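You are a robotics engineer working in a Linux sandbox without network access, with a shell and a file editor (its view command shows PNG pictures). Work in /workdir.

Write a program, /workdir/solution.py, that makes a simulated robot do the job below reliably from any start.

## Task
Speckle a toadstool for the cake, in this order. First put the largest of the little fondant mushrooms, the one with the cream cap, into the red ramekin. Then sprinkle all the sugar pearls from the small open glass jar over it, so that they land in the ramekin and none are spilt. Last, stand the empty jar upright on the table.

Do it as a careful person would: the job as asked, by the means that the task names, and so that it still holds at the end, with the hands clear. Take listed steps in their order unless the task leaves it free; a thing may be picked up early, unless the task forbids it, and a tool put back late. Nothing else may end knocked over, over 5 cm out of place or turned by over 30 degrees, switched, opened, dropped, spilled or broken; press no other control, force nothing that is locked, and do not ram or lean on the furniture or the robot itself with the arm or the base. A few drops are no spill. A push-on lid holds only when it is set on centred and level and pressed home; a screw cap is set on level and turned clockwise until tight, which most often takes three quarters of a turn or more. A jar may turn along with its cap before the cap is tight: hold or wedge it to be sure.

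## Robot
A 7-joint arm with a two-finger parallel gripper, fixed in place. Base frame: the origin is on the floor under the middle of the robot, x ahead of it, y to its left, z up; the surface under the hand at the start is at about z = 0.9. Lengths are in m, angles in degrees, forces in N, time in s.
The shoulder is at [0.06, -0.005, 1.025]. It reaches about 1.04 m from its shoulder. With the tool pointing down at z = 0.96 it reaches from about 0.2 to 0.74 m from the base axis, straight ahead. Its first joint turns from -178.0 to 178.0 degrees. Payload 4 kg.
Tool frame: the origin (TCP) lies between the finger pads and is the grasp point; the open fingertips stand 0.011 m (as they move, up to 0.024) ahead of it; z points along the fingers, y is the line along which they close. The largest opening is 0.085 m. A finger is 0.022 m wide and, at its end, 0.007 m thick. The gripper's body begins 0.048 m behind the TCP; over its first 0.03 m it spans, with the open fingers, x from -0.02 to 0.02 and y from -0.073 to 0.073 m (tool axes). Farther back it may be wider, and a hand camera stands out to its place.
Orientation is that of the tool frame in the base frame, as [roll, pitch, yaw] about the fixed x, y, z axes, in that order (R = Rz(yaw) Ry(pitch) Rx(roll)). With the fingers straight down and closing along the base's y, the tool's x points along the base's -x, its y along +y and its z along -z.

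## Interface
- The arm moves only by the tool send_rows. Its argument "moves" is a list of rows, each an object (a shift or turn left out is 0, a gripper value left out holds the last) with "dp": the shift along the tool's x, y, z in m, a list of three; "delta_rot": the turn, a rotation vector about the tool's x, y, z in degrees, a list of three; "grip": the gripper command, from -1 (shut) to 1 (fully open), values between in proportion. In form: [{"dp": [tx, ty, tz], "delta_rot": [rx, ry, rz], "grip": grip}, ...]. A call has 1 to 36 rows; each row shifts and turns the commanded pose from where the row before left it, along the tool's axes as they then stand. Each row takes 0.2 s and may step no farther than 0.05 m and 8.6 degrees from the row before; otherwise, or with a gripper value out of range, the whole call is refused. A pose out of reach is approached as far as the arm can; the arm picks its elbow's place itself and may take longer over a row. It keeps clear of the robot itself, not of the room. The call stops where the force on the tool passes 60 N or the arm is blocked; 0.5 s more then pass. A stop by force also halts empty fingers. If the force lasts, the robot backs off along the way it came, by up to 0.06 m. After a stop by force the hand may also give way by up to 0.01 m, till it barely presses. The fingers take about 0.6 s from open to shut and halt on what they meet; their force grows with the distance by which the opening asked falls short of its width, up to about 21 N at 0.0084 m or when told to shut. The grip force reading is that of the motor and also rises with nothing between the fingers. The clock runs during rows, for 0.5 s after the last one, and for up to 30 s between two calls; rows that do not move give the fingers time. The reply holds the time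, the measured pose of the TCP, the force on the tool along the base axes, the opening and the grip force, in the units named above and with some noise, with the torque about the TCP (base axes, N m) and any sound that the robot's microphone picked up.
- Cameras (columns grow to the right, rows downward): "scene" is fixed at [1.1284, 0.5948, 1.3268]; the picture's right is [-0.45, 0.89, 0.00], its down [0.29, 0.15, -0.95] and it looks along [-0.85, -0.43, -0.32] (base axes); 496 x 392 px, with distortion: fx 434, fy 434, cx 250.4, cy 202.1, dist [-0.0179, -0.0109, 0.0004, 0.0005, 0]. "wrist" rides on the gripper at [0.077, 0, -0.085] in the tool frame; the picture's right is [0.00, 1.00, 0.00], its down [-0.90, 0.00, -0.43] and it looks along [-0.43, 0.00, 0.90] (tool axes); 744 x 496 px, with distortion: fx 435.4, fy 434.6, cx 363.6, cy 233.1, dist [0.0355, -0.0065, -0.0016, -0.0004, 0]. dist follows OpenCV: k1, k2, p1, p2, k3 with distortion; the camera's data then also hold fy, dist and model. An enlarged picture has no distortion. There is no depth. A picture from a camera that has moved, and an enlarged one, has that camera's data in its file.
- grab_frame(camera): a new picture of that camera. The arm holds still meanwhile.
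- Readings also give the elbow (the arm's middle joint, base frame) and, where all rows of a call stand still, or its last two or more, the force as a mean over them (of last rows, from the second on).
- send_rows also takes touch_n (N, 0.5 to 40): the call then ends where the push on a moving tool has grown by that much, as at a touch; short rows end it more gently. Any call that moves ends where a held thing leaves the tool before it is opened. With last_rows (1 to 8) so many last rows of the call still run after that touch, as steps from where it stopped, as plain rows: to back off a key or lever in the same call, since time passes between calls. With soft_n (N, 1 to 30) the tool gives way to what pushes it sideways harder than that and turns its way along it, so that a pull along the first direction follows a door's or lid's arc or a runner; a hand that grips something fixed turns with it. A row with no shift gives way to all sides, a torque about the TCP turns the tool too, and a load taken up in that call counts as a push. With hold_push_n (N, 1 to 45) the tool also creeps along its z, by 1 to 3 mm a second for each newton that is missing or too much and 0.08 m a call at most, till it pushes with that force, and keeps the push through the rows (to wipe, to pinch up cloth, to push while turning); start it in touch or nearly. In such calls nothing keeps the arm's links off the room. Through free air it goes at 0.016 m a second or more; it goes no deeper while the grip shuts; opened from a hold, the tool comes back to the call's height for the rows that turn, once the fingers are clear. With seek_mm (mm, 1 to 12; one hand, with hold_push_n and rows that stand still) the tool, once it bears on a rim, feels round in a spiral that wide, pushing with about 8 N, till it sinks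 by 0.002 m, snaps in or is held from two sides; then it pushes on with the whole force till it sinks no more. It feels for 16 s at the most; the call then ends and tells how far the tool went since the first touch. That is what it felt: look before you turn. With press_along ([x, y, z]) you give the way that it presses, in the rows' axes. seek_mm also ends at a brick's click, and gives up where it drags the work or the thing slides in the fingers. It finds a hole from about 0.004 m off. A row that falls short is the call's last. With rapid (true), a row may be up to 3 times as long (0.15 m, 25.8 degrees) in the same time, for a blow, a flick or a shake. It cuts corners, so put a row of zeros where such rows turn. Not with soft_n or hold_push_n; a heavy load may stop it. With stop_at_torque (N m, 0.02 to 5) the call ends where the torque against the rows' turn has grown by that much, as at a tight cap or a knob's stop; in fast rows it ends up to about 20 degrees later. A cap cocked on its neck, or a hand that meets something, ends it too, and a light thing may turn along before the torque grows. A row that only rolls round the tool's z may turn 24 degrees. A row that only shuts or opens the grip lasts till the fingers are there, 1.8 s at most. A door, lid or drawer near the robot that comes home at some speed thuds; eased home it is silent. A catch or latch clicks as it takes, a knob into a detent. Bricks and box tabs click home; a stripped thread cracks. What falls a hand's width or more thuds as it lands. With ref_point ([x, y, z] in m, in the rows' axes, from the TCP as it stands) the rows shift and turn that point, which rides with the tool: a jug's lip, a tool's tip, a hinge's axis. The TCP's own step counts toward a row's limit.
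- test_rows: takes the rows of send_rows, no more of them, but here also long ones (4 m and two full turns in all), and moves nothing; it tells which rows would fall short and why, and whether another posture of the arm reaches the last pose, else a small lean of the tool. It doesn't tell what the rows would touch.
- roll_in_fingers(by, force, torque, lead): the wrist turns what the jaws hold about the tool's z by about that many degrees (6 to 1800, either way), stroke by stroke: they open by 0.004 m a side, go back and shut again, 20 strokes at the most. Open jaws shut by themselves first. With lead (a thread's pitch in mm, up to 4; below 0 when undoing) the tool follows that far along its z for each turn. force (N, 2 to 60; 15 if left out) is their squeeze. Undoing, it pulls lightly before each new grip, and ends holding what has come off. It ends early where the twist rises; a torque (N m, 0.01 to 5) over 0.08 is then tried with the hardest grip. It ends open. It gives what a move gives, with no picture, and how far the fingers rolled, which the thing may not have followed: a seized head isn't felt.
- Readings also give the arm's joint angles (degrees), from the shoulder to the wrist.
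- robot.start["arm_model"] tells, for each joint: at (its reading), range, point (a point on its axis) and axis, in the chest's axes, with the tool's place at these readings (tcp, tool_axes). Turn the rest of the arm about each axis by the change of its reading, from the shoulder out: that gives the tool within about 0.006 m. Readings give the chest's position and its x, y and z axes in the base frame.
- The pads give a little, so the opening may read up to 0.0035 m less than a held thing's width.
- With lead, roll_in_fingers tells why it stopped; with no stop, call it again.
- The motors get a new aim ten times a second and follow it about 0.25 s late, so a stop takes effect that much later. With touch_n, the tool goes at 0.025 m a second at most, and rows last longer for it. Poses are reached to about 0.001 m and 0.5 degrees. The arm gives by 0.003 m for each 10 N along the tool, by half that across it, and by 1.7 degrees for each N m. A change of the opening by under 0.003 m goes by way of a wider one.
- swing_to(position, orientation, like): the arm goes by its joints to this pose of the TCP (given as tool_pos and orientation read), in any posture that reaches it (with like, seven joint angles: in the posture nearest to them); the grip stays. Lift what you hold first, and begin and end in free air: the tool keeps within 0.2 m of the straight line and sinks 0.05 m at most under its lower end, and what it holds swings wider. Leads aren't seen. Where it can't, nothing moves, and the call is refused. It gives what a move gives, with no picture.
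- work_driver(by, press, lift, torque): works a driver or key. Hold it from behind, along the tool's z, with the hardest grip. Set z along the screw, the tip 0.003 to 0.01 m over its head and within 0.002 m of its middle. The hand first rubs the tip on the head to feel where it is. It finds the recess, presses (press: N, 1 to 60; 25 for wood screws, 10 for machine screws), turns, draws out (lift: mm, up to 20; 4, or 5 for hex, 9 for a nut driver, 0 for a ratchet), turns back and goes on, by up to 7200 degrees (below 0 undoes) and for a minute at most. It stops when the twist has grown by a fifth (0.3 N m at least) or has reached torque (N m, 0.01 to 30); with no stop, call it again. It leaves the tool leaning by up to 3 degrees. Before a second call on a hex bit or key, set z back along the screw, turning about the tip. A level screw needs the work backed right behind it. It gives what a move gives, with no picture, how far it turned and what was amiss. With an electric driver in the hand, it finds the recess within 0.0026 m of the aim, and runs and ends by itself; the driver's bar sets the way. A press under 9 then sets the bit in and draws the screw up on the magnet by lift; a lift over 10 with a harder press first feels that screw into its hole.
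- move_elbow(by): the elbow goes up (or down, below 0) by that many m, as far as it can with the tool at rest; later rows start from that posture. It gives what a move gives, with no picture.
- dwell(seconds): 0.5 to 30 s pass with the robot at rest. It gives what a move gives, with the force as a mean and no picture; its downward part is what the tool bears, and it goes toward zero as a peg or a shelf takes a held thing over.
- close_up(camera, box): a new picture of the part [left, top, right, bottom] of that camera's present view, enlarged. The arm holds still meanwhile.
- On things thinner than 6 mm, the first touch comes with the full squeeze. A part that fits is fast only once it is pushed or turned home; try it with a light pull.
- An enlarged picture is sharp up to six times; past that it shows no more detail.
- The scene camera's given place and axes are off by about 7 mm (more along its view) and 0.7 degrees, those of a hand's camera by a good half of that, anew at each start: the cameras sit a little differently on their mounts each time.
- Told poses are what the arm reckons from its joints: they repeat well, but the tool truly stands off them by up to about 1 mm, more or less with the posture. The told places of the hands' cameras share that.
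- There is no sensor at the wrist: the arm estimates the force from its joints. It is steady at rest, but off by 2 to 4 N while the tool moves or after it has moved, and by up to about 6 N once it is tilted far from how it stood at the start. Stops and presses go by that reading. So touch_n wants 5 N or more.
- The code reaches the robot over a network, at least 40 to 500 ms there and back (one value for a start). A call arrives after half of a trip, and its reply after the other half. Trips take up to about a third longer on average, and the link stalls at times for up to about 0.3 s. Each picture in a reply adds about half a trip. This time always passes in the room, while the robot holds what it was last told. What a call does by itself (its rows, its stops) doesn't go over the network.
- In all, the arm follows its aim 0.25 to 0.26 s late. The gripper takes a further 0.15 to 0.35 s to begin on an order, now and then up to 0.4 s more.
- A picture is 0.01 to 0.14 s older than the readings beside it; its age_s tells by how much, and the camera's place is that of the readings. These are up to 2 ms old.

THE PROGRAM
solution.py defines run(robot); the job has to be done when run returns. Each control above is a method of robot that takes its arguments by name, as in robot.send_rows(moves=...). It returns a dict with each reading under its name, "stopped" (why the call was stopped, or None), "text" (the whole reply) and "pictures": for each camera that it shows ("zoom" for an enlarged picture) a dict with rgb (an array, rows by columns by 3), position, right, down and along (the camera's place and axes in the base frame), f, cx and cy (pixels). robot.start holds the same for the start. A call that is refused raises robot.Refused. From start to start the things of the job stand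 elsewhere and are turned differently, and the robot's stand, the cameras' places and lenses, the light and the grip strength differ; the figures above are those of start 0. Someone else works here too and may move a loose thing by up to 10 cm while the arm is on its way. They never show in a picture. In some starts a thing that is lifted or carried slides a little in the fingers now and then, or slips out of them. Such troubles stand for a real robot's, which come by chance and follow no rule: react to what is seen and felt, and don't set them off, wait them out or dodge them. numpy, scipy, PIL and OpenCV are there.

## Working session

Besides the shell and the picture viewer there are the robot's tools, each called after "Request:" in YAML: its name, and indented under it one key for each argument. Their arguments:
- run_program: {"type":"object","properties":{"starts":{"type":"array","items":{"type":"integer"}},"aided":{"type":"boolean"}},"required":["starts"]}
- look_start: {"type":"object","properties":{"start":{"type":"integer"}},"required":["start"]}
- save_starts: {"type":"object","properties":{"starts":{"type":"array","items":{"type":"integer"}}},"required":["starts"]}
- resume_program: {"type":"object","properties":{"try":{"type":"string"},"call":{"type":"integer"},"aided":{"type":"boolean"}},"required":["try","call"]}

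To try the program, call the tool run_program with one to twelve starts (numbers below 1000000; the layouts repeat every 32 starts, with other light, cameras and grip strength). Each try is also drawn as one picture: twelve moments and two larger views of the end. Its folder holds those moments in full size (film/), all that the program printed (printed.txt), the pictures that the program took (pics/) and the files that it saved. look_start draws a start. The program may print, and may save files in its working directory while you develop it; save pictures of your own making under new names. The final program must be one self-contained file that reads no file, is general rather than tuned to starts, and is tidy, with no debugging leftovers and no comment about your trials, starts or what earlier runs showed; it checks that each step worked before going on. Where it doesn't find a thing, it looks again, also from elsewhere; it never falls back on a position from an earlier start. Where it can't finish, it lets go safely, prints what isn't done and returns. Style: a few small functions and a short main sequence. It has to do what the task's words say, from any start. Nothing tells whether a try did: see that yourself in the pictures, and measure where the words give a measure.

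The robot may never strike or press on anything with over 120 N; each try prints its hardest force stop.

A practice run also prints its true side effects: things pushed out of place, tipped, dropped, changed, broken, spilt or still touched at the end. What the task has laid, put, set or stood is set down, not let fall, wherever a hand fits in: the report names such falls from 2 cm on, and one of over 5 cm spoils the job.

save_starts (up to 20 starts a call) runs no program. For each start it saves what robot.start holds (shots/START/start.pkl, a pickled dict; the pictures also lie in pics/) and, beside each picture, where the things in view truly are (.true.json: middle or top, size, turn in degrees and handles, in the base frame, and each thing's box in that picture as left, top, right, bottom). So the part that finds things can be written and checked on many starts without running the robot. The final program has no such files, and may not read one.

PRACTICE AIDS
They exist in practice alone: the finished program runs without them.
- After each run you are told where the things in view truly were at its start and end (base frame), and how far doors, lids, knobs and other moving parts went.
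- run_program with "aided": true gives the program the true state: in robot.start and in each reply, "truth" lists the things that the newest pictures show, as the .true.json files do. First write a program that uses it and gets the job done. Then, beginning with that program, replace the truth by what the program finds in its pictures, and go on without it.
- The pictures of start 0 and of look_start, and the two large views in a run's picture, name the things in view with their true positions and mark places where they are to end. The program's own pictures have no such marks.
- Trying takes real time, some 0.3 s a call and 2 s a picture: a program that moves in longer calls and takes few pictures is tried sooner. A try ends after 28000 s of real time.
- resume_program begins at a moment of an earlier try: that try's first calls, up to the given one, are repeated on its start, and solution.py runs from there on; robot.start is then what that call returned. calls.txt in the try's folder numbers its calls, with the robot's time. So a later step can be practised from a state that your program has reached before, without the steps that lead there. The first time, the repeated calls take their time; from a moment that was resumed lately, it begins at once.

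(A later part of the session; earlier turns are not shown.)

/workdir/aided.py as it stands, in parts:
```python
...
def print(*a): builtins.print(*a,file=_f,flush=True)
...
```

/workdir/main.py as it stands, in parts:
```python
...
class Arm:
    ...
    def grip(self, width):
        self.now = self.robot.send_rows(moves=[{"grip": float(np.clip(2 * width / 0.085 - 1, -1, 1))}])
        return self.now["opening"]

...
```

```bash
cd /workdir && cat main.py
```

```text
"""Put the cream mushroom in the ramekin, pour the sugar pearls over it, stand the empty jar down.

Everything is found with the wrist camera. A "spot" is the point on the table under a thing.
"""
import itertools
from collections import namedtuple

import cv2
import numpy as np
from scipy import ndimage, optimize, sparse
from scipy.spatial.transform import Rotation

TABLE = 0.9
UP = np.array([0.0, 0.0, 1.0])
SHOULDER = np.array([0.06, 0.0, TABLE])      # the first joint's axis, at table height
WORK_AREA = np.array([0.4, 0.0, TABLE]), 0.62  # middle and half width
LENS, LENS_DIP = np.array([0.077, 0.0, -0.085]), 25.5
FINGERTIP = 0.024                            # ahead of the TCP when nearly shut
RAMEKIN_RADIUS, RAMEKIN_HEIGHT, RAMEKIN_FLOOR = 0.045, 0.046, 0.008
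JAR_RADIUS, JAR_HEIGHT, JAR_MOUTH, PEARL_LEVEL = 0.0295, 0.085, 0.025, 0.021
JAR_GRIP_HEIGHT, JAR_GRIP_DIP = 0.042, 30
CARRY_HEIGHT = 0.018                         # a jar that slips from here stays between the pads
MAP_CELL = 0.002
# Tilt of the jar, and its lip's place: before the ramekin's middle and above the table.
POUR = np.array([[0, 0.070, 0.106], [30, 0.042, 0.098], [60, 0.020, 0.087], [90, 0.012, 0.066],
                 [110, 0.012, 0.060], [120, 0.012, 0.062], [132, 0.012, 0.072]])


class Trouble(Exception):
    """A step did not work out and has to be begun again."""


# ---------------------------------------------------------------- geometry

def unit(azimuth):
    return np.array([np.cos(np.radians(azimuth)), np.sin(np.radians(azimuth)), 0.0])


def bearing(point):
    return np.degrees(np.arctan2(point[1] - SHOULDER[1], point[0] - SHOULDER[0]))


def apart(a, b=SHOULDER):
    """Level distance, by default from the shoulder."""
    return np.linalg.norm((a - b)[..., :2], axis=-1)


def turned(axis, degrees):
    return Rotation.from_rotvec(axis * degrees, degrees=True).as_matrix()


def hand(azimuth, dip):
    """Tool axes with the fingers toward the azimuth, dipped below level, and the camera on top."""
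    return turned(UP, azimuth) @ turned(unit(90), 90 + dip) @ np.diag([-1.0, -1.0, 1.0])


def camera_pose(eye, dip):
    axes = hand(bearing(eye), dip - LENS_DIP)
    return eye - axes @ LENS, axes


def lathe(*profile):
    """Points on a body of revolution, from (radius, height) pairs."""
    return np.array([r * unit(a) + z * UP for r, z in profile for a in range(0, 360, 6)])


def grid(middle, half, cell):
    steps = np.arange(-round(half / cell), round(half / cell) + 1) * cell
    return middle + np.stack(np.broadcast_arrays(steps[None, :], steps[:, None], 0.0), axis=-1)


def rows_through(poses, step, turn):
    rows = []
    for (start, axes), (end, end_axes) in zip(poses, poses[1:]):
        twist = Rotation.from_matrix(axes.T @ end_axes).as_rotvec(degrees=True)
        count = int(np.ceil(max(1, np.linalg.norm(end - start) / step, np.linalg.norm(twist) / turn)))
        for i in range(count):
            shift = (axes @ turned(twist, i / count)).T @ (end - start)
            rows.append({"dp": (shift / count).tolist(), "delta_rot": (twist / count).tolist()})
    return rows


# ---------------------------------------------------------------- pictures

def blur(image, sigma):
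    return cv2.GaussianBlur(image, (0, 0), sigma)


def disc(radius):
    return cv2.getStructuringElement(cv2.MORPH_ELLIPSE, (2 * radius + 1, 2 * radius + 1))


class Camera:
    """What is learnt about the wrist camera: its offset on the mount and the table's tints in it."""

    def __init__(self):
        self.mount, self.table_tints = np.zeros(6), np.zeros(3)

    def calibrate(self, views):
        """Make rays to the same mark meet, and meet on the table."""
        self.table_tints += np.median(np.vstack([v.tints()[v.clear][::20] for v in views]), axis=0)
        pairs = [shared_marks(a, b) for a, b in itertools.combinations(views, 2)
                 if apart(a.pose[0], b.pose[0]) < 0.3]

        def misfit(mount):
            self.mount = mount
            prior = np.repeat(mount * [0.1, 0.1, 0.1, 0.05, 0.05, 0.05], 30)
            return np.concatenate([prior] + [ray_misfit(*pair) for pair in pairs if pair])

        for scale in (0.002, 0.0005):
            self.mount = optimize.least_squares(misfit, self.mount, loss="cauchy", f_scale=scale,
                                                x_scale=0.003).x


class View:
    """An undistorted wrist picture; `clear` is the part that the fingers do not hide."""

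    def __init__(self, picture, camera, opening):
        self.camera = camera
        self.told = (np.array(picture["position"]),
                     np.column_stack([picture[k] for k in ("right", "down", "along")]))
        self.f = np.array([picture["f"], picture.get("fy", picture["f"])])
        self.c = np.array([picture["cx"], picture["cy"]])
        matrix = np.array([[self.f[0], 0, self.c[0]], [0, self.f[1], self.c[1]], [0, 0, 1]])
        rgb = cv2.undistort(picture["rgb"], matrix, np.array(picture.get("dist", [0.0] * 5)))
        self.logs = np.log(rgb + np.float32(8))
        self.grey = self.logs.mean(axis=2)
        x, y = np.meshgrid(*[(np.arange(rgb.shape[1 - i]) - self.c[i]) / self.f[i] for i in (0, 1)])
        self.inside = ndimage.minimum_filter(rgb.any(axis=2), 11, mode="constant")
        self.clear = self.inside & ((y < 0.09) | ((abs(x) < 0.3) & (opening > 0.08)))

    @property
    def pose(self):
        (eye, axes), mount = self.told, self.camera.mount
        return eye + axes @ mount[:3], axes @ Rotation.from_rotvec(mount[3:]).as_matrix()

    def pixels(self, points):
        eye, axes = self.pose
        local = (points - eye) @ axes
        return np.float32(local[..., :2] / np.maximum(local[..., 2:], 1e-3) * self.f + self.c)

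    def rays(self, pixels):
        return np.c_[(pixels - self.c) / self.f, np.ones(len(pixels))] @ self.pose[1].T

    def sample(self, image, points):
        return cv2.remap(np.float32(image), self.pixels(points), None, cv2.INTER_LINEAR)

    def tints(self):
        """How much redder, yellower and warmer than the table each pixel is."""
        weights = np.float32([[1, -1.5, 0.5], [-1.5, 2.5, -1], [1, 0, -1]])
        return blur(self.logs, 1) @ weights.T - np.float32(self.camera.table_tints)


def shared_marks(a, b):
    """Pixels of the same patches of table in two views, or None."""
    points = grid(np.r_[(a.pose[0] + b.pose[0])[:2] / 2, TABLE], 0.25, 0.001)
    both = ndimage.minimum_filter(a.sample(a.clear, points) * b.sample(b.clear, points), 31, mode="constant")
    start = np.float32(np.argwhere(both[::14, ::14] > 0.9)[:, ::-1] * 14)
    if len(start) < 20:
        return None
    grains = []
    for view in (a, b):
        grey = view.sample(view.grey, points)
        detail = blur(grey, 1) - blur(grey, 4)
        grains.append(np.uint8(np.clip(128 + 40 * detail / np.sqrt(blur(detail ** 2, 5) + 4e-6), 0, 255)))
    there = cv2.calcOpticalFlowPyrLK(*grains, start, None, winSize=(31, 31), maxLevel=2)[0]
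    back, _, error = cv2.calcOpticalFlowPyrLK(*grains[::-1], there, None, winSize=(31, 31), maxLevel=2)
    good = (np.linalg.norm(back - start, axis=1) < 0.3) & (error[:, 0] < 22)
    return a, b, *[view.pixels(points[0, 0] + 0.001 * np.pad(cells[good], [(0, 0), (0, 1)]))
                   for view, cells in ((a, start), (b, there))]


def ray_misfit(a, b, pixels_a, pixels_b):
    """The gaps between paired rays, and their weighted heights above the table where they cross."""
    ray_a, ray_b, base = a.rays(pixels_a), b.rays(pixels_b), b.pose[0] - a.pose[0]
    normal = np.cross(ray_a, ray_b)
    size = np.linalg.norm(normal, axis=1)
    depth = np.sum(np.cross(base, ray_b) * normal, axis=1) / size ** 2
    return np.r_[normal @ base / size, 0.4 * (a.pose[0][2] + depth * ray_a[:, 2] - TABLE)]


def overlay(views, images, points):
    """The mean of each image channel at these points over the views that see them, and how many do."""
    total = sum(v.sample(np.dstack([image, v.clear]) * v.clear[..., None], points) for v, image in zip(views, images))
    *sums, count = np.moveaxis(total, 2, 0)
    return *(sums / np.maximum(count, 1)), count


# ---------------------------------------------------------------- finding things

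def not_red(view):
    return -np.interp(view.tints()[..., 0], [0.05, 0.25], [0, 1])


def cream(view):
    _, yellow, warm = np.moveaxis(view.tints(), 2, 0)
    return np.interp(yellow, [0.015, 0.055], [0, 1]) * np.interp(warm, [-0.3, -0.2, 0.1, 0.2], [0, 1, 1, 0])


def speckle(view):
    """Grey, with pearl-sized detail in every direction."""
    eye, axes = view.pose
    per_mm = 0.001 * view.f[0] * max(-axes[2, 2], 0.5) / (eye[2] - TABLE - PEARL_LEVEL)
    gy, gx = np.gradient(blur(view.grey, 0.6 * per_mm) - blur(view.grey, 2 * per_mm))
    xx, xy, yy = (blur(product, 2 * per_mm) for product in (gx * gx, gx * gy, gy * gy))
    weakest = np.sqrt(np.maximum(xx + yy - np.hypot(xx - yy, 2 * xy), 0)) * per_mm
    return np.interp(weakest, [0.009, 0.024], [0, 1]) * np.interp(view.tints()[..., 2], [-0.11, -0.05], [1, 0])


def mushroom_shape(yaw):
    """Cap and stem of the large mushroom: on its side with the cap toward the yaw, else cap down."""
    cap = lathe(*[(0.0148 * np.cos(a), 0.0095 + 0.006 * np.sin(a)) for a in np.radians(range(-75, 76, 25))])
    stem = lathe((0.005, -0.0175), (0.005, 0.0095))
    if yaw is None:
        return [0.0155 * UP - part for part in (cap, stem)]
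    return [0.0105 * UP + part @ (turned(UP, yaw) @ turned(unit(90), 69)).T for part in (cap, stem)]


# A thing shows as its feature inside its outline (to the depth `inner`) but not around it (`outer`).
# A yaw of None stands for a posture that is round when seen from above.
Thing = namedtuple("Thing", "name feature shape height inner outer yaws")
MUSHROOM = Thing("the mushroom", cream, mushroom_shape, 0.012, 1, 0.004, [None, *range(0, 360, 15)])
RAMEKIN = Thing("the ramekin", not_red, lambda _: [lathe((0.0422, 0.045))], 0.045, 0.004, 0.003, [None])
PEARLS = Thing("the jar of pearls", speckle, lambda _: [lathe((0.025, 0.005), (0.025, 0.022))],
               0.016, 1, 0.012, [None])


def template(thing, yaw, sight, cell):
    """The thing's outline as seen along `sight`, as a filter for a level map at its height."""
    parts = thing.shape(yaw)
    half = int((abs(np.vstack(parts)[:, :2]).max() + 0.022) / cell)
    inside = np.zeros((2 * half + 1, 2 * half + 1), np.uint8)
    for points in parts:
        flat = (points - (points[:, 2:] - thing.height) * sight / sight[2])[:, :2] / cell + half
        cv2.fillConvexPoly(inside, cv2.convexHull(np.int32(flat * 16)), 1, shift=4)
    plus = (inside == 1) & (ndimage.distance_transform_edt(inside) * cell <= thing.inner)
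    minus = (inside == 0) & (ndimage.distance_transform_edt(1 - inside) * cell <= thing.outer)
    return np.float32(plus / plus.sum() - minus / minus.sum())


def locate(thing, views, spot, within, least, skip=()):
    """The thing's spot and yaw, searched coarsely and then finely; it must score at least `least`."""
    images, yaws = [thing.feature(v) for v in views], thing.yaws
    for half, cell in ((within, 0.0015), (0.004, 0.0005)):
        points = grid(spot + thing.height * UP, half + 0.06, cell)
        weights = [v.sample(v.clear, points[::20, ::20]).mean() + 1e-6 for v in views]
        sight = points.mean(axis=(0, 1)) - np.average([v.pose[0] for v in views], axis=0, weights=weights)
        shown = overlay(views, images, points)[0]
        scores = np.array([cv2.filter2D(shown, -1, template(thing, yaw, sight, cell)) for yaw in yaws])
        scores *= np.all([apart(points, spot) <= half] + [apart(points, s) > 0.02 for s in skip], axis=0)
        best, row, column = np.unravel_index(scores.argmax(), scores.shape)
        spot, yaw = points[row, column] - thing.height * UP, yaws[best]
        yaws = [None] if yaw is None else yaw + np.arange(-12, 13, 3)
    if scores.max() < least:
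        raise Trouble(f"{thing.name} is not to be seen")
    return spot, yaw


def standing_jar(view, spot):
    """The spot, near this one, above which the edge of a level mouth shows at the jar's height."""
    gy, gx = np.gradient(blur(view.grey, 1.2))
    edges = (gx + 1j * gy) ** 2 / (gx ** 2 + gy ** 2 + 0.004 ** 2)
    spots = grid(spot, 0.018, 0.0005).reshape(-1, 1, 3)
    rims = spots + lathe((JAR_MOUTH, JAR_HEIGHT))
    along = np.angle(np.gradient(view.pixels(rims) @ [1, 1j], axis=1))
    seen = view.sample(blur(edges.real, 2), rims) + 1j * view.sample(blur(edges.imag, 2), rims)
    scores = -np.real(seen * np.exp(-2j * along)).mean(axis=1)
    if scores.max() < 0.35:
        raise Trouble("the jar is not seen to stand upright")
    return spots[scores.argmax(), 0]


def pearl_share(view, middle, radius):
    """How much of a level disc shows pearls: speckle that is made of small dark spots."""
    points = grid(middle, radius + 0.01, 0.0004)
    spots = cv2.morphologyEx(view.sample(blur(view.grey, 1), points), cv2.MORPH_BLACKHAT, disc(7))
    shown = view.sample(speckle(view), points) * (cv2.morphologyEx(spots, cv2.MORPH_OPEN, disc(3)) > 0.05)
    return shown[(apart(points, middle) <= radius) & (view.sample(view.inside, points) == 1)].mean()


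# ---------------------------------------------------------------- the way across the table

def widened(image, radius):
    return cv2.dilate(np.float32(image), disc(round(radius / MAP_CELL)))


def depth_cues(view):
    """Per pixel: whether it is deep blue, whether it lies on an edge, its fine detail, and that squared."""
    shades = blur(view.logs, 1.1) @ np.float32([[0.33, 0.33, 0.33], [1.5, 0, -1.5]]).T
    steps = cv2.morphologyEx(shades, cv2.MORPH_GRADIENT, disc(3))
    detail = blur(view.grey, 1) - blur(view.grey, 4)
    detail /= np.sqrt(blur(detail ** 2, 4) + 0.02 ** 2)
    return np.dstack([view.tints()[..., 2] < -0.4, steps.max(axis=2) > 0.1, detail, detail ** 2])


def clutter_heights(views, points):
    """Space is empty where plain table shows through it, or well above where the views agree.

    The blue tools have too little detail for that; they fill all space that every view sees as blue.
    """
    cues, levels = [depth_cues(v) for v in views], np.arange(0, 0.05, 0.003)
    (tools, filled), agreement = np.zeros((2, *points.shape[:2]), np.float32), []
    for level in levels:
        blue, edge, detail, squared, count = overlay(views, cues, points + level * UP)
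        tools[blue > 0.78] = level
        filled[(edge > 0.78) | (count < 1)] = level
        agreement.append(blur((count * detail ** 2 - squared) / np.maximum(count - 1, 1), 0.006 / MAP_CELL))
    outline = np.where(count > 1.5, levels[np.argmax(agreement, axis=0)], levels[-1])
    return np.maximum(tools, cv2.medianBlur(np.float32(np.minimum(filled, 1.5 * outline + 0.003)), 5))


class Ground:
    """A map of how high things stand, and of where there is room for jar and hand on the bare table."""

    def __init__(self, views, jar, ramekin):
        self.points = grid((jar + ramekin) / 2, apart(jar, ramekin) / 2 + 0.2, MAP_CELL)
< truncated lines 318-408 >
...nward = SHOULDER + min(apart(position), 0.6) * unit(bearing(position))
            self.go((position + 0.04 * UP, axes), (inward + 0.25 * UP, axes))

    def look(self):
        picture = self.robot.grab_frame(camera="wrist")["pictures"]["wrist"]
        return View(picture, self.camera, self.now["opening"])

    def look_from(self, eye, dip):
        self.rise()
        self.swing(camera_pose(eye, dip), [bearing(eye), 10, 0, 90, 0, 60, 0])
        return self.look()

    def sweep(self, radii, middle, spread, spacing):
        """Pictures from arcs above the table, to either side of the bearing `middle`."""
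        views = []
        for ring, radius in enumerate(radii):
            count = round(1.8 + radius * np.radians(2 * spread) / spacing)
            for azimuth in middle + np.linspace(spread, -spread, count)[::(-1) ** ring]:
                eye = SHOULDER + radius * unit(azimuth) + 0.38 * UP
                dip = np.interp(radius, [0.25, 0.5, 0.63], [98, 92, 78])
                if views:
                    self.go(camera_pose(eye, dip), step=0.048)
                views.append(self.look() if views else self.look_from(eye, dip))
        return views

    def survey(self, attempt):
        """Look over the table; later attempts sweep wider, from other places."""
        return self.sweep(np.linspace(0.25, 0.63, 3 + min(attempt, 1)), 0, 45 + 10 * min(attempt, 3), 0.35)

    def survey_between(self, a, b):
        """Look more closely at the table between two spots."""
        spread = abs(bearing(a) - bearing(b)) / 2 + 12
        return self.sweep(np.linspace(0.72, 0.3, 4), (bearing(a) + bearing(b)) / 2, spread, 0.22)


def close_in(arm, thing, found, stand_off, least):
    """Go to the pose `stand_off(spot, yaw)` and look, until the thing is where it was expected."""
    for _ in range(4):
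        arm.reach(stand_off(*found), step=0.03)
        expected, found = found[0], locate(thing, [arm.look()], found[0], 0.12, least)
        if apart(found[0], expected) < 0.006:
            return found
    raise Trouble(f"{thing.name} does not stay in one place")


# ---------------------------------------------------------------- the mushroom

def stem_grasp(spot, yaw, above=0.0):
    """The pose, fingers down, that pinches the stem well clear of the cap."""
    if yaw is None:
        return spot + (FINGERTIP + 0.017 + above) * UP, hand(bearing(spot), 90)
    heading = yaw if unit(yaw) @ unit(bearing(spot)) > 0 else yaw + 180
    return spot - 0.014 * unit(yaw) + (FINGERTIP + 0.003 + above) * UP, hand(heading, 90)


def pinching(arm):
    return arm.now["grip_force"] > 1 and 0.007 < arm.now["opening"] < 0.014


def pinch_mushroom(arm, spot, yaw):
    """Pinch it lightly, since fondant dents. Gives its points in the tool frame."""
    arm.grip(0.026)
    arm.reach(stem_grasp(spot, yaw, 0.025), step=0.02)
    arm.reach(stem_grasp(spot, yaw), step=0.005, touch_n=7)
    for _ in range(3):
        arm.grip(0.0125)
        arm.grip(0.008)
        if pinching(arm) and arm.now["grip_force"] < 7:
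            position, axes = arm.pose
            return (np.vstack(mushroom_shape(yaw)) + spot - position) @ axes
    raise Trouble("the mushroom is not in the fingers")


def carry_height(views, start, goal):
    """Low, unless the jar, which is taller than the other things, may be in the way."""
    try:
        jar, _ = locate(PEARLS, views, *WORK_AREA, 0.5)
        if apart(np.linspace(start, goal), jar).min() > 0.17:
            return RAMEKIN_HEIGHT + 0.012
    except Trouble:
        pass
    return JAR_HEIGHT + 0.025


def in_ramekin(held, ramekin, height=RAMEKIN_FLOOR + 0.003):
    """The pose that has the held points at this height in or over the ramekin, the fingers clear of its rim."""
    axes = hand(bearing(ramekin), np.interp(apart(ramekin), [0.6, 0.8], [90, 65]))
    points = np.vstack([held, [[0.011, 0, FINGERTIP], [-0.011, 0, FINGERTIP], [0, 0, -0.03]]]) @ axes.T
    middle = (points.min(axis=0) + points.max(axis=0)) / 2
    floor = ramekin + np.r_[-middle[:2], RAMEKIN_FLOOR - points[:, 2].min()]
    return floor + (height - RAMEKIN_FLOOR) * axes[:, 2] / axes[2, 2], axes


def place_mushroom(arm, held, ramekin, height):
    """Lay it in the ramekin and see that it lies there."""
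    try:
        ramekin, _ = close_in(arm, RAMEKIN, (ramekin, None), lambda at, _: in_ramekin(held, at, height), 0.25)
    except Trouble:
        if not pinching(arm):
            raise
        found = locate(RAMEKIN, arm.survey(1), *WORK_AREA, 0.25)
        ramekin, _ = close_in(arm, RAMEKIN, found, lambda at, _: in_ramekin(held, at, 0.11), 0.25)
    arm.reach(in_ramekin(held, ramekin), step=0.01)
    arm.grip(0.02)
    arm.back_off(0.085)
    arm.grip(0.085)
    locate(MUSHROOM, [arm.look()], ramekin + RAMEKIN_FLOOR * UP, 0.03, 0.4)


def put_mushroom_in(arm, attempt, lookalikes):
    views = arm.survey(attempt)
    if attempt == 0:
        arm.camera.calibrate(views)
    ramekin, _ = locate(RAMEKIN, views, *WORK_AREA, 0.25)
    found = locate(MUSHROOM, views, *WORK_AREA, 0.4, lookalikes[-2:])
    if apart(found[0], ramekin) < 0.035:
        return
    lookalikes.append(found[0])
    spot, yaw = close_in(arm, MUSHROOM, found, lambda *at: stem_grasp(*at, 0.085), 0.72)
    lookalikes.pop()
    height = carry_height(views, spot, ramekin)
    held = pinch_mushroom(arm, spot, yaw)
    try:
        arm.reach(stem_grasp(spot, yaw, height), step=0.015)
        if not pinching(arm):
            raise Trouble("the mushroom has slipped")
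        place_mushroom(arm, held, ramekin, height)
    except Trouble:
        if pinching(arm):
            arm.back_off(0.1)
            arm.go(stem_grasp(spot, yaw, 0.11))
            arm.go(stem_grasp(spot, yaw), step=0.01, touch_n=7)
        raise


# ---------------------------------------------------------------- the jar

class Jar:
    """The jar as the hand takes it: from the right (side 1) or left (-1), round its middle."""

    def __init__(self, arm, side):
        self.arm, self.side, self.slid = arm, side, np.zeros(3)

    def heading(self, base):
        return bearing(base) + self.side * np.interp(apart(base), [0.2, 0.5, 0.8], [105, 80, 45])

    def pose(self, base, heading=None, tilt=np.eye(3), back=0.0):
        """The tool's pose for a place of the jar's base; `slid` is the base's shift in the tool frame."""
        axes = tilt @ hand(self.heading(base) if heading is None else heading, JAR_GRIP_DIP)
        return base + JAR_GRIP_HEIGHT * tilt @ UP - axes @ (self.slid + back * UP), axes

    def held(self):
        return 0.05 < self.arm.now["opening"] < 0.064

    def spot(self):
        position, axes = self.arm.pose
        return np.r_[(position + axes @ self.slid)[:2], TABLE]

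    def approach(self, spot):
        """Swing the hand round beside the jar, the elbow high, and look."""
        position, axes = self.pose(spot + 0.08 * UP, back=0.14)
        wrist, side = position - 0.3 * axes[:, 2], self.side
        self.arm.swing((position, axes), [bearing(wrist) - 15 * side, 45, -25 * side, 100, -30 * side, 80, 140 * side])
        return close_in(self.arm, PEARLS, (spot, None), lambda at, _: self.pose(at + 0.08 * UP, back=0.14), 0.5)[0]

    def take(self, spot):
        self.arm.reach(self.pose(spot), step=0.015)
        self.arm.grip(0)
        if not self.held():
            raise Trouble("the jar is not in the fingers")

    def find_and_take(self, spot):
        """Take the full jar and keep a picture of how the pearls sit in the hand. Gives its spot."""
        spot, _ = close_in(self.arm, PEARLS, (spot, None), lambda at, _: self.pose(at, back=0.085), 0.5)
        self.take(spot)
        self.first = self.arm.look(), spot + PEARL_LEVEL * UP, self.arm.pose[1]
        return spot

    def sits_well(self, view):
        """Measure the slide in the fingers by the pearls' pattern; False if it is large or unknown."""
        first, pearls, axes = self.first
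        pattern = first.sample(first.grey, grid(pearls, 0.015, 0.0003))
        fits = []
        for sunk in np.arange(-0.002, 0.0165, 0.001):
            points = grid(pearls - sunk * UP, 0.027, 0.0003)
            scores = cv2.matchTemplate(first.sample(view.grey, points), pattern, cv2.TM_CCOEFF_NORMED)
            row, column = np.add(np.unravel_index(scores.argmax(), scores.shape), len(pattern) // 2)
            fits.append((scores.max(), points[row, column] - pearls))
        score, shift = max(fits, key=lambda fit: fit[0])
        if score < 0.5 or np.linalg.norm(shift) > 0.011:
            return False
        self.slid = shift @ axes * [1, 0, 1]
        return True

    def set_down(self):
        """Lower the jar until it touches, let go and draw back. Gives its spot."""
        (position, axes), spot = self.arm.pose, self.spot()
        if self.held():
            self.arm.go((np.r_[position[:2], TABLE + JAR_GRIP_HEIGHT - 0.01], axes), step=0.003, touch_n=6)
        self.arm.grip(0.085)
        self.arm.back_off(0.085)
        self.slid = np.zeros(3)
        return spot

    def pour_azimuth(self, ramekin):
        return bearing(ramekin) + 108 * self.side

    def beside(self, ramekin):
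        """The spot from which the pour begins."""
        return ramekin - (POUR[0, 1] + JAR_MOUTH) * unit(self.pour_azimuth(ramekin))

    def pour_pose(self, ramekin, angle):
        """The jar tipped forward by the angle; far out, the hand twists to stay within reach."""
        azimuth = self.pour_azimuth(ramekin)
        twist = self.side * np.interp(apart(ramekin), [0.5, 0.65, 0.75, 0.83], [0, 15, 30, 45])
        heading = np.interp(angle, [0, 60], [self.heading(self.beside(ramekin)), azimuth - twist])
        before, above = (np.interp(angle, POUR[:, 0], POUR[:, i]) for i in (1, 2))
        tilt = turned(unit(azimuth + 90), angle)
        lip = ramekin - before * unit(azimuth) + above * UP
        return self.pose(lip - tilt @ (JAR_MOUTH * unit(azimuth) + JAR_HEIGHT * UP), heading, tilt)

    def tilt(self):
        upright = hand(0, JAR_GRIP_DIP).T @ UP
        return np.degrees(np.arccos(np.clip((self.arm.pose[1] @ upright)[2], -1, 1)))


def check_ramekin(view, ramekin):
    """Its fresh spot; Trouble if it has been moved."""
    spot, _ = locate(RAMEKIN, [view], ramekin, 0.03, 0.2)
    if apart(spot, ramekin) > 0.012:
        raise Trouble("the ramekin has been moved")
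    return spot


def carry(arm, jar, way, ramekin):
    """Carry the jar in short stages and look after each. False if it slips in the fingers."""
    for stage in [way[:1]] + [way[i:i + 4] for i in range(1, len(way), 4)]:
        arm.reach(*[jar.pose(base) for base in stage], step=0.014, turn=4)
        view = arm.look()
        if not jar.sits_well(view):
            return False
        if view.sample(view.clear, ramekin + np.array(RAMEKIN.shape(None))).mean() > 0.7:
            check_ramekin(view, ramekin)
    return True


def pour(arm, jar, ramekin):
    """Tip the jar slowly with its lip low over the ramekin, and bring it upright again."""
    try:
        arm.reach(*[jar.pour_pose(ramekin, angle) for angle in (0, 30, 60)], step=0.015, turn=5)
        ramekin = check_ramekin(arm.look(), ramekin)
        arm.reach(*[jar.pour_pose(ramekin, angle) for angle in (75, 90)], step=0.01, turn=4)
        arm.go(*[jar.pour_pose(ramekin, angle) for angle in (100, 110, 120, 132)], step=0.01, turn=1.2)
        arm.robot.dwell(seconds=1.0)
    finally:
        arm.go(*[jar.pour_pose(ramekin, angle) for angle in (120, 110, 90, 60, 30, 0) if angle < jar.tilt() + 1],
               step=0.02, turn=7)


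def empty_jar(arm, jar, ramekin, onward):
    """Pour and look into the jar at the end of the way onward.

    Pearls stay in a jar that has turned in the fingers, so it is then stood down and taken afresh.
    """
    for attempt in range(3):
        if attempt:
            spot = jar.set_down()
            jar.take(standing_jar(arm.look(), spot))
            arm.reach(*[jar.pose(base) for base in onward[::-1]], step=0.02, turn=5)
        pour(arm, jar, ramekin)
        arm.reach(*[jar.pose(base) for base in onward], step=0.02, turn=5)
        if pearl_share(arm.look(), onward[-1] + 0.005 * UP, JAR_MOUTH) < 0.008:
            return
    print("Not done: some pearls seem to be left in the jar.")


def find_jar(arm, attempt):
    """The spots of jar and ramekin, and a map of the ground between them."""
    def both(views):
        ramekin, _ = locate(RAMEKIN, views, *WORK_AREA, 0.25)
        return locate(PEARLS, views, *WORK_AREA, 0.5, [ramekin])[0], ramekin

    overview = arm.survey(attempt)
    closer = arm.survey_between(*both(overview))
    spots = both(closer)
    return *spots, Ground(overview + closer, *spots)


def sprinkle_pearls(arm, attempt):
    """Fetch the jar, empty it over the ramekin and stand it down. Gives both their spots."""
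    home, ramekin, ground = find_jar(arm, attempt)
    jar = Jar(arm, 1 if bearing(home) < bearing(ramekin) + 15 else -1)
    spot, beside = jar.approach(home), jar.beside(ramekin)
    try:
        for _ in range(8):
            if carry(arm, jar, ground.route(jar.find_and_take(spot), beside), ramekin):
                break
            spot = jar.set_down()
        else:
            raise Trouble("the jar keeps slipping")
        empty_jar(arm, jar, ramekin, ground.route(beside, ground.room_near(beside, home)))
    except Trouble:
        if jar.held():
            arm.go(*[jar.pose(base) for base in ground.retreat(jar.spot(), home, ramekin)], step=0.015, turn=4)
        jar.set_down()
        raise
    return ramekin, jar.set_down()


def check_result(arm, ramekin, jar_spot):
    """Look at the jar and into the ramekin, which also takes the hand clear of both."""
    try:
        standing_jar(arm.look(), jar_spot)
    except Trouble as trouble:
        print(f"Not confirmed: {trouble}.")
    view = arm.look_from(ramekin - 0.1 * unit(bearing(ramekin)) + 0.32 * UP, 78)
    if pearl_share(view, ramekin + 0.015 * UP, 0.03) < 0.15:
        print("Not confirmed: the pearls are not seen in the ramekin.")


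def persist(arm, step, *arguments):
    """Do a step, beginning again from a new look round if it goes wrong."""
    for attempt in range(5):
        try:
            return step(arm, attempt, *arguments)
        except Trouble as trouble:
            print(f"Attempt {attempt + 1}: {trouble}")
            if arm.now["opening"] < 0.02:
                arm.grip(0.026)
            if arm.pose[0][2] < TABLE + 0.07:
                arm.back_off(0.08)
            arm.rise()
            arm.grip(0.085)
    raise Trouble


def run(robot):
    arm = Arm(robot)
    undone = "the mushroom is not in the ramekin and the pearls are not poured"
    try:
        persist(arm, put_mushroom_in, [])
        undone = "the pearls are not all poured"
        arm.grip(0.085)
        check_result(arm, *persist(arm, sprinkle_pearls))
    except Trouble:
        print(f"Not done: {undone}.")
```

```bash
cd /workdir && cat mk.sh harness.py; ls runs | tail -30
```

```text
cd /workdir; (cat main.py; echo; echo "TEST='$*'.split()"; cat harness.py) > solution.py


# ======== development harness
import time as _time
_f=open('trace.txt','w')
def _p(*a): print(*a,file=_f,flush=True)
_N={'fondant mushroom':'M','ramekin':'K','open jar of sugar pearls':'J'}; _T={}
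def _note(r):
    for t in r.get('truth') or []:
        if t['name'] not in _N or t['size'][0]<0.033: continue
        n=_N[t['name']]; o=_T.get(n)
        if o is None or np.linalg.norm(np.subtract(o['centre'],t['centre']))>0.0009: _p('     TRUE',n,t['centre'],t['yaw'],t['tilt'])
        _T[n]=t
class _R:
    def __init__(s,r): s.r=r; s.start=r.start; s.Refused=r.Refused; s.n=0; _note(r.start)
    def __getattr__(s,k):
        def f(**kw):
            try: r=getattr(s.r,k)(**kw)
            except s.Refused as e: _p('REFUSED',k,e); raise
            s.n+=1
            if 'tool_pos' in r: _p(s.n,k[:5],len(kw.get('moves',[])),r['t'],r['tool_pos'],np.round(r['joint angles']).astype(int).tolist(),'op',r['opening'],r['grip_force'],r['ft_force'],(r['stopped'] or '')[:70],*[l[:150] for l in r['text'].splitlines() if 'sound' in l or 'reach' in l or 'heard' in l or 'thud' in l])
            else: _p(s.n,'look')
            _note(r)
            if 'drop' in TEST and k=='send_rows' and r['tool_pos'][2]>0.975 and r['opening']<0.012 and r['grip_force']>1:
                TEST.remove('drop'); _p('TEST drop')
                if 'high' in TEST: s.r.send_rows(moves=[{'dp':[0,0.01,-0.025]}]*2)
                s.r.send_rows(moves=[{'dp':[0,0.01,0],'grip':-0.5}]*3); r=s.r.send_rows(moves=[{'grip':-0.81}]); _note(r)
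            return r
        return f
def _spy(fn,name,show):
    def g(*a,**k):
        try: r=fn(*a,**k)
        except Trouble as e:
            tb=e.__traceback__.tb_next; _p('  >',name,'TROUBLE',e,show(a,None,tb.tb_frame.f_locals) if name=='locate' else ''); raise
        return r
    return g
import sys as _sys
def _prof(frame,event,arg):
    if event!='return': return
    n=frame.f_code.co_name
    if n not in _SHOW or frame.f_globals is not globals(): return
    try: _p('  >',n,_SHOW[n](frame.f_locals,arg))
    except Exception as e: _p('  >',n,'?',repr(e)[:60])
def _err(L):
    t=_T.get({'the mushroom':'M','the ramekin':'K'}.get(L['thing'].name,'J'))
    return ' err '+str(np.round((L['spot']-t['centre'])[:2]*1000,1)) if t else ''
def _rel(L):
    if 'J' not in _T: return ''
    p,R=L['self'].arm.pose; d=np.array(_T['J']['centre'])-p; h=R[:,2]*[1,1,0]; h/=np.linalg.norm(h)
    return f" true rel {d@h*1000:.0f} {d[2]*1000:.0f} tilt {_T['J']['tilt']}"
_SHOW={'locate':lambda L,r:f"{L['thing'].name} n{len(L['views'])} score {L['scores'].max():.2f} {np.round(L['spot'],4)} yaw {L['yaw']}"+_err(L),
 'sits_well':lambda L,r:f"{r} ncc {L['score']:.2f} shift {np.round(L['shift']*1000,1)}"+_rel(L),
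 'pearl_share':lambda L,r:f"{r:.4f}",
 'standing_jar':lambda L,r:f"{np.round(r,3)} {L['scores'].max():.2f}",
 'calibrate':lambda L,r:f"{np.round(L['self'].mount[:3]*1000,1)} {np.round(np.degrees(L['self'].mount[3:]),2)} tints {np.round(L['self'].table_tints,2)}",
 'route':lambda L,r:(_save(L,r),' '.join(str(round((b[2]-TABLE)*1000)) for b in r)+f' to {np.round(r[-1],3)}')[1]}
_W=[]
def _save(L,r):
    g=L['self']; _W.extend(r); im=cv2.applyColorMap(np.uint8(g.below/0.06*255),cv2.COLORMAP_JET); im[g.below==0]=90; im[g.room]=150
    for b in _W: im.reshape(-1,3)[g.cell(b)]=255
    cv2.imwrite('route.png',im)
_pm=put_mushroom_in
def put_mushroom_in(arm,attempt,look):
    if 'fungus' in TEST and attempt==0: look+=[np.array(_T['M']['centre'])]
    if 'fungus' in TEST and attempt==1: look.clear()
    return _pm(arm,attempt,look)
_sp=sprinkle_pearls
def sprinkle_pearls(arm,attempt):
    if 'short' in TEST: raise Trouble('short')
    return _sp(arm,attempt)
_pour=pour
def pour(arm,jar,ramekin):
    if 'weak' not in TEST: return _pour(arm,jar,ramekin)
    TEST.remove('weak')
    arm.reach(*[jar.pour_pose(ramekin,a) for a in (0,30,60,75,90)],step=0.015,turn=5)
    arm.reach(*[jar.pour_pose(ramekin,a) for a in (100,110,113)],step=0.01,turn=1.2)
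    arm.go(*[jar.pour_pose(ramekin,a) for a in (110,90,60,30,0)],step=0.02,turn=7)
_fj=find_jar
def find_jar(arm,attempt):
    home,ramekin,ground=_fj(arm,attempt)
    if 'moved' in TEST and attempt==0: ramekin=ramekin+0.05*unit(ramekin[0]*1e5); _p('TEST believes',ramekin)
    return home,ramekin,ground
_run=run
def run(robot):
    t=_time.process_time(); _sys.setprofile(_prof)
    try: _run(_R(robot))
    finally: _sys.setprofile(None); _p('cpu',_time.process_time()-t)
023_start8
024_start15
024_start16
024_start18
024_start19
024_start24
024_start26
024_start28
024_start8
025_start15
025_start19
025_start24
026_start22
026_start24
026_start28
026_start3
027_start21
027_start27
027_start30
028_start1024
028_start1025
028_start1026
028_start1028
028_start1029
028_start1030
028_start1031
028_start1033
028_start1035
028_start1036
029_start1029
```

```bash
cd /workdir && sed -n 312,412p main.py; sed -n 20,40p runs/028_start1029/calls.txt | cut -c1-330
```

```text
class Ground:
    """A map of how high things stand, and of where there is room for jar and hand on the bare table."""

    def __init__(self, views, jar, ramekin):
        self.points = grid((jar + ramekin) / 2, apart(jar, ramekin) / 2 + 0.2, MAP_CELL)
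        height = clutter_heights(views, self.points)
        height[(apart(self.points, jar) < 0.05) | (apart(self.points, ramekin) < 0.065)] = 0
        height[apart(self.points, ramekin) < RAMEKIN_RADIUS] = RAMEKIN_HEIGHT
        self.below = widened(height, JAR_RADIUS + 0.007)
        covered = abs(overlay(views, [v.tints()[..., 2] for v in views], self.points)[0]) > 0.1
        crowded = widened(covered, JAR_RADIUS + 0.008) + widened(height > 0.025, 0.078) + (self.below > 0.004)
        self.room = (crowded == 0) & (abs(apart(self.points) - 0.5) < 0.27)

    def cell(self, spot):
        return int(apart(self.points, spot).argmin())

    def room_near(self, spot, otherwise):
        return min(self.points[self.room], key=lambda at: apart(at, spot), default=otherwise)

    def retreat(self, start, home, ramekin):
        """The way home, cut short at the first free place to which the ramekin cannot have been moved."""
        way = self.route(start, home)
        free = (i for i, at in enumerate(way) if self.room.flat[self.cell(at)] and apart(at, ramekin) > 0.2)
        return way[:next(free, len(way)) + 1]

    def route(self, start, goal):
        """Places for the jar's base, a finger's width apart, along the way that lets it stay lowest."""
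        cells = cheapest_path(1 + (blur(self.below, 3) / 0.012) ** 2, self.cell(start), self.cell(goal))
        spots = ndimage.uniform_filter1d(self.points.reshape(-1, 3)[cells], 7, axis=0, mode="nearest")
        lift = np.maximum(self.below.flat[cells] + 0.01, CARRY_HEIGHT)
        steps = np.arange(len(cells))
        lift = (lift - 0.0035 * np.maximum(abs(steps - steps[:, None]) - 3, 0)).max(axis=1)
        spots[0], spots[-1] = start, goal
        return list((spots + lift[:, None] * UP)[np.r_[steps[:-1:5], -1]])


def cheapest_path(cost, start, goal):
    index = np.arange(cost.size).reshape(cost.shape)
    links = [(index[:-1], index[1:], 1), (index[:, :-1], index[:, 1:], 1),
             (index[:-1, :-1], index[1:, 1:], 1.41), (index[:-1, 1:], index[1:, :-1], 1.41)]
    graph = sum(sparse.csr_matrix(((length * (cost.flat[a] + cost.flat[b])).ravel(), (a.ravel(), b.ravel())),
                                  (cost.size, cost.size)) for a, b, length in links)
    toward_goal = sparse.csgraph.dijkstra(graph, False, goal, return_predecessors=True)[1]
    path = [start]
    while path[-1] != goal:
        path.append(toward_goal[path[-1]])
    return path


# ---------------------------------------------------------------- the arm

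class Arm:
    def __init__(self, robot):
        self.robot, self.now, self.camera = robot, robot.start, Camera()

    @property
    def pose(self):
        return (np.array(self.now["tool_pos"]),
                Rotation.from_euler("xyz", self.now["orientation"], degrees=True).as_matrix())

    def go(self, *poses, step=0.04, turn=8, **options):
        """Move through the poses; tell why the arm stopped early, if it did."""
        rows = rows_through([self.pose, *poses], step, turn)
        for first in range(0, len(rows), 36):
            self.now = self.robot.send_rows(moves=rows[first:first + 36], **options)
            if self.now["stopped"]:
                return self.now["stopped"]
        return None

    def reach(self, *poses, **options):
        """Move through the poses and insist on arriving."""
        stopped = self.go(*poses, **options)
        if stopped or np.linalg.norm(self.pose[0] - poses[-1][0]) > 0.008:
            raise Trouble(stopped or "the arm does not reach that far")

    def swing(self, pose, like):
        angles = Rotation.from_matrix(pose[1]).as_euler("xyz", degrees=True)
        try:
            self.now = self.robot.swing_to(position=pose[0].tolist(), orientation=angles.tolist(),
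                                           like=[float(angle) for angle in like])
        except self.robot.Refused:
            self.go(pose)

    def grip(self, width):
        self.now = self.robot.send_rows(moves=[{"grip": float(np.clip(2 * width / 0.085 - 1, -1, 1))}])
        return self.now["opening"]

    def back_off(self, distance):
        position, axes = self.pose
        self.go((position - distance * axes[:, 2], axes), step=0.02)

    def rise(self):
        """Get well above everything on the table."""
        position, axes = self.pose
        if position[2] < TABLE + 0.2:
            inward = SHOULDER + min(apart(position), 0.6) * unit(bearing(position))
            self.go((position + 0.04 * UP, axes), (inward + 0.25 * UP, axes))

    def look(self):
        picture = self.robot.grab_frame(camera="wrist")["pictures"]["wrist"]
        return View(picture, self.camera, self.now["opening"])
20 32.5 s grab_frame
21 34.6 s send_rows
22 35.0 s grab_frame
23 38.0 s send_rows
24 38.3 s grab_frame
25 46.9 s send_rows
26 47.2 s grab_frame
27 50.1 s send_rows
28 51.8 s send_rows
29 53.6 s send_rows
30 55.0 s send_rows
31 56.2 s send_rows
32 57.4 s send_rows
33 59.1 s send_rows
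34 60.6 s send_rows
35 62.7 s send_rows
36 64.4 s send_rows
37 68.0 s send_rows
38 68.3 s grab_frame
39 70.3 s send_rows
40 71.9 s send_rows
```

```bash
cd /workdir && (sed '/^def run(robot)/,$d' main.py; cat <<'EOF'
def g(w): return float(np.clip(2*w/0.085-1,-1,1))
def run(robot):
    arm=Arm(robot)
    def show(): return f"{arm.now['opening']*1000:.1f}/{arm.now['grip_force']:.1f}"
    def plain(a,b):
        arm.grip(a); arm.grip(b); return show()
    def ramp(a,ws,move=0.0):
        arm.grip(a)
        arm.now=robot.send_rows(moves=[{'dp':[move*(-1)**i,0,0],'grip':g(w)} for i,w in enumerate(ws)]); return show()
    S={'125-80':lambda:plain(.0125,.008),'125-85':lambda:plain(.0125,.0085),'125-88':lambda:plain(.0125,.0088),
       '200-80':lambda:plain(.02,.008),'125-75':lambda:plain(.0125,.0075),'125-70':lambda:plain(.0125,.007),
       '115-80':lambda:plain(.0115,.008),
       'ramp':lambda:ramp(.0125,np.linspace(.012,.008,8),0.0002),
       'mov':lambda:ramp(.0125,[.008]*4,0.0002)}
    out={k:[] for k in S}
    for i in range(14):
        for k in S: out[k].append(S[k]())
    for k in S: print(k,*out[k])
EOF
) > solution.py
```

```text
(no output)
```

Request:
resume_program:
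  try: "028_start1029"
  call: 29

```text
start 1029: the program ran to its end; ended at 459 s after 252 calls; force stops 0; side effects: fondant mushroom broken; picture: runs/030_start1029/film.png
truly, at the start (base frame, m): fondant mushroom middle [0.506, -0.044, 0.913], turned -150.0 degrees; ramekin middle [0.605, 0.324, 0.923], turned -135.0 degrees; open jar of sugar pearls middle [0.32, -0.069, 0.942], turned 93.0 degrees; work table top [0.509, 0.325, 0.9], turned 135.0 degrees; ganache lump middle [0.347, 0.054, 0.921], turned -173.0 degrees; chocolatey teaspoon middle [0.395, 0.044, 0.924], turned 119.0 degrees; fine paintbrush middle [0.49, -0.092, 0.904], turned -170.0 degrees; paint plate middle [0.341, 0.124, 0.91], turned 135.0 degrees; fondant mushroom middle [0.545, -0.057, 0.907], turned 155.0 degrees; fondant mushroom middle [0.56, -0.024, 0.908], turned -39.0 degrees; white chocolate button middle [0.556, 0.0, 0.904], turned 135.0 degrees; phone side button middle [0.466, -0.209, 0.905], slid to -0.0 (shut 0.0, open 0.001); blue plunger middle [0.607, -0.064, 0.931], slid to -0.0 (shut 0.0, open 0.005); white chocolate button middle [0.571, -0.003, 0.904], turned 135.0 degrees; white chocolate chunk middle [0.181, 0.038, 0.906], turned 147.0 degrees; white chocolate button middle [0.581, 0.026, 0.904], turned 135.0 degrees
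truly, at the end (base frame, m): fondant mushroom middle [0.51, -0.041, 0.913], turned -149.0 degrees; ramekin middle [0.605, 0.324, 0.923], turned -135.0 degrees; open jar of sugar pearls middle [0.32, -0.069, 0.942], turned 93.0 degrees; work table top [0.509, 0.325, 0.9], turned 135.0 degrees; fine paintbrush middle [0.49, -0.092, 0.904], turned -170.0 degrees; fondant mushroom middle [0.545, -0.057, 0.907], turned 155.0 degrees; fondant mushroom middle [0.56, -0.024, 0.908], turned -39.0 degrees; white chocolate button middle [0.556, 0.0, 0.904], turned 135.0 degrees; white chocolate button middle [0.571, -0.003, 0.904], turned 135.0 degrees; white chocolate button middle [0.588, -0.005, 0.904], turned 135.0 degrees; blue plunger middle [0.607, -0.064, 0.931], slid to -0.0 (shut 0.0, open 0.005); fondant mushroom middle [0.592, -0.116, 0.91], turned -21.0 degrees; flower plunger mould middle [0.607, -0.064, 0.913], turned 135.0 degrees; white chocolate button middle [0.602, -0.015, 0.904], turned 135.0 degrees; white chocolate button middle [0.581, 0.026, 0.904], turned 135.0 degrees; chocolatey teaspoon middle [0.395, 0.044, 0.924], turned 119.0 degrees
truly, parts that move: phone side button slides from 0 (shut) to 1 (open) mm: -0 at the start, -0 to -0 on the way, -0 at the end; blue plunger slides from 0 (shut) to 5 (open) mm: -0 at the start, -0 to -0 on the way, -0 at the end
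125-80 7.9/20.9 7.9/0.2 7.9/0.2 7.9/0.0 8.3/0.1 8.3/0.0 7.9/0.0 8.3/0.2 8.3/0.0 7.9/0.7 8.9/0.0 7.9/0.0 8.3/0.0 8.9/0.1
125-85 8.9/0.1 8.9/0.1 8.9/0.1 7.9/0.0 8.3/0.0 8.3/0.0 7.9/0.0 8.9/0.1 8.3/0.0 8.9/0.0 8.9/0.1 7.9/0.1 8.3/0.0 8.9/0.1
125-88 8.9/0.0 8.9/0.0 8.9/0.0 7.9/0.1 8.3/0.1 9.2/0.0 9.2/0.1 8.9/0.2 8.3/0.1 8.9/0.0 8.9/0.1 9.2/0.0 9.2/0.0 9.6/0.0
200-80 8.3/3.1 7.9/0.0 7.9/0.0 8.3/0.1 8.9/0.0 8.9/0.0 7.9/0.0 7.9/0.5 7.6/2.1 7.9/0.1 7.9/0.6 8.3/0.0 8.9/0.0 7.6/0.5
125-75 7.6/25.6 7.9/0.1 7.9/1.8 8.3/0.1 7.9/1.3 7.9/1.4 8.3/0.1 7.9/0.3 7.9/0.8 7.6/3.9 7.9/0.4 7.6/2.1 7.9/1.1 7.6/0.7
125-70 7.9/1.5 7.6/2.7 7.6/3.2 7.9/1.3 7.6/3.2 7.6/3.4 7.9/0.9 19.1/2.0 7.6/2.6 7.6/4.2 7.6/2.9 7.6/3.6 7.3/28.0 7.6/0.0
115-80 7.9/1.0 7.9/2.2 7.9/0.5 7.9/0.6 7.9/1.1 7.9/0.0 7.9/1.0 7.9/1.2 7.9/1.0 8.3/0.1 7.9/1.7 7.6/2.1 7.9/0.1 7.6/0.1
ramp 8.9/0.0 7.9/0.3 7.9/0.7 8.3/0.0 8.3/0.1 8.9/0.1 7.9/0.0 8.3/0.0 8.3/0.1 8.3/0.0 7.9/0.9 8.3/0.1 8.3/0.0 7.6/0.0
mov 7.9/0.8 7.9/0.6 7.9/0.5 8.3/0.0 8.3/0.1 7.9/0.1 7.9/0.0 8.3/0.1 7.9/0.6 8.3/0.0 7.9/0.0 8.3/0.1 8.3/0.1 7.6/0.0
```

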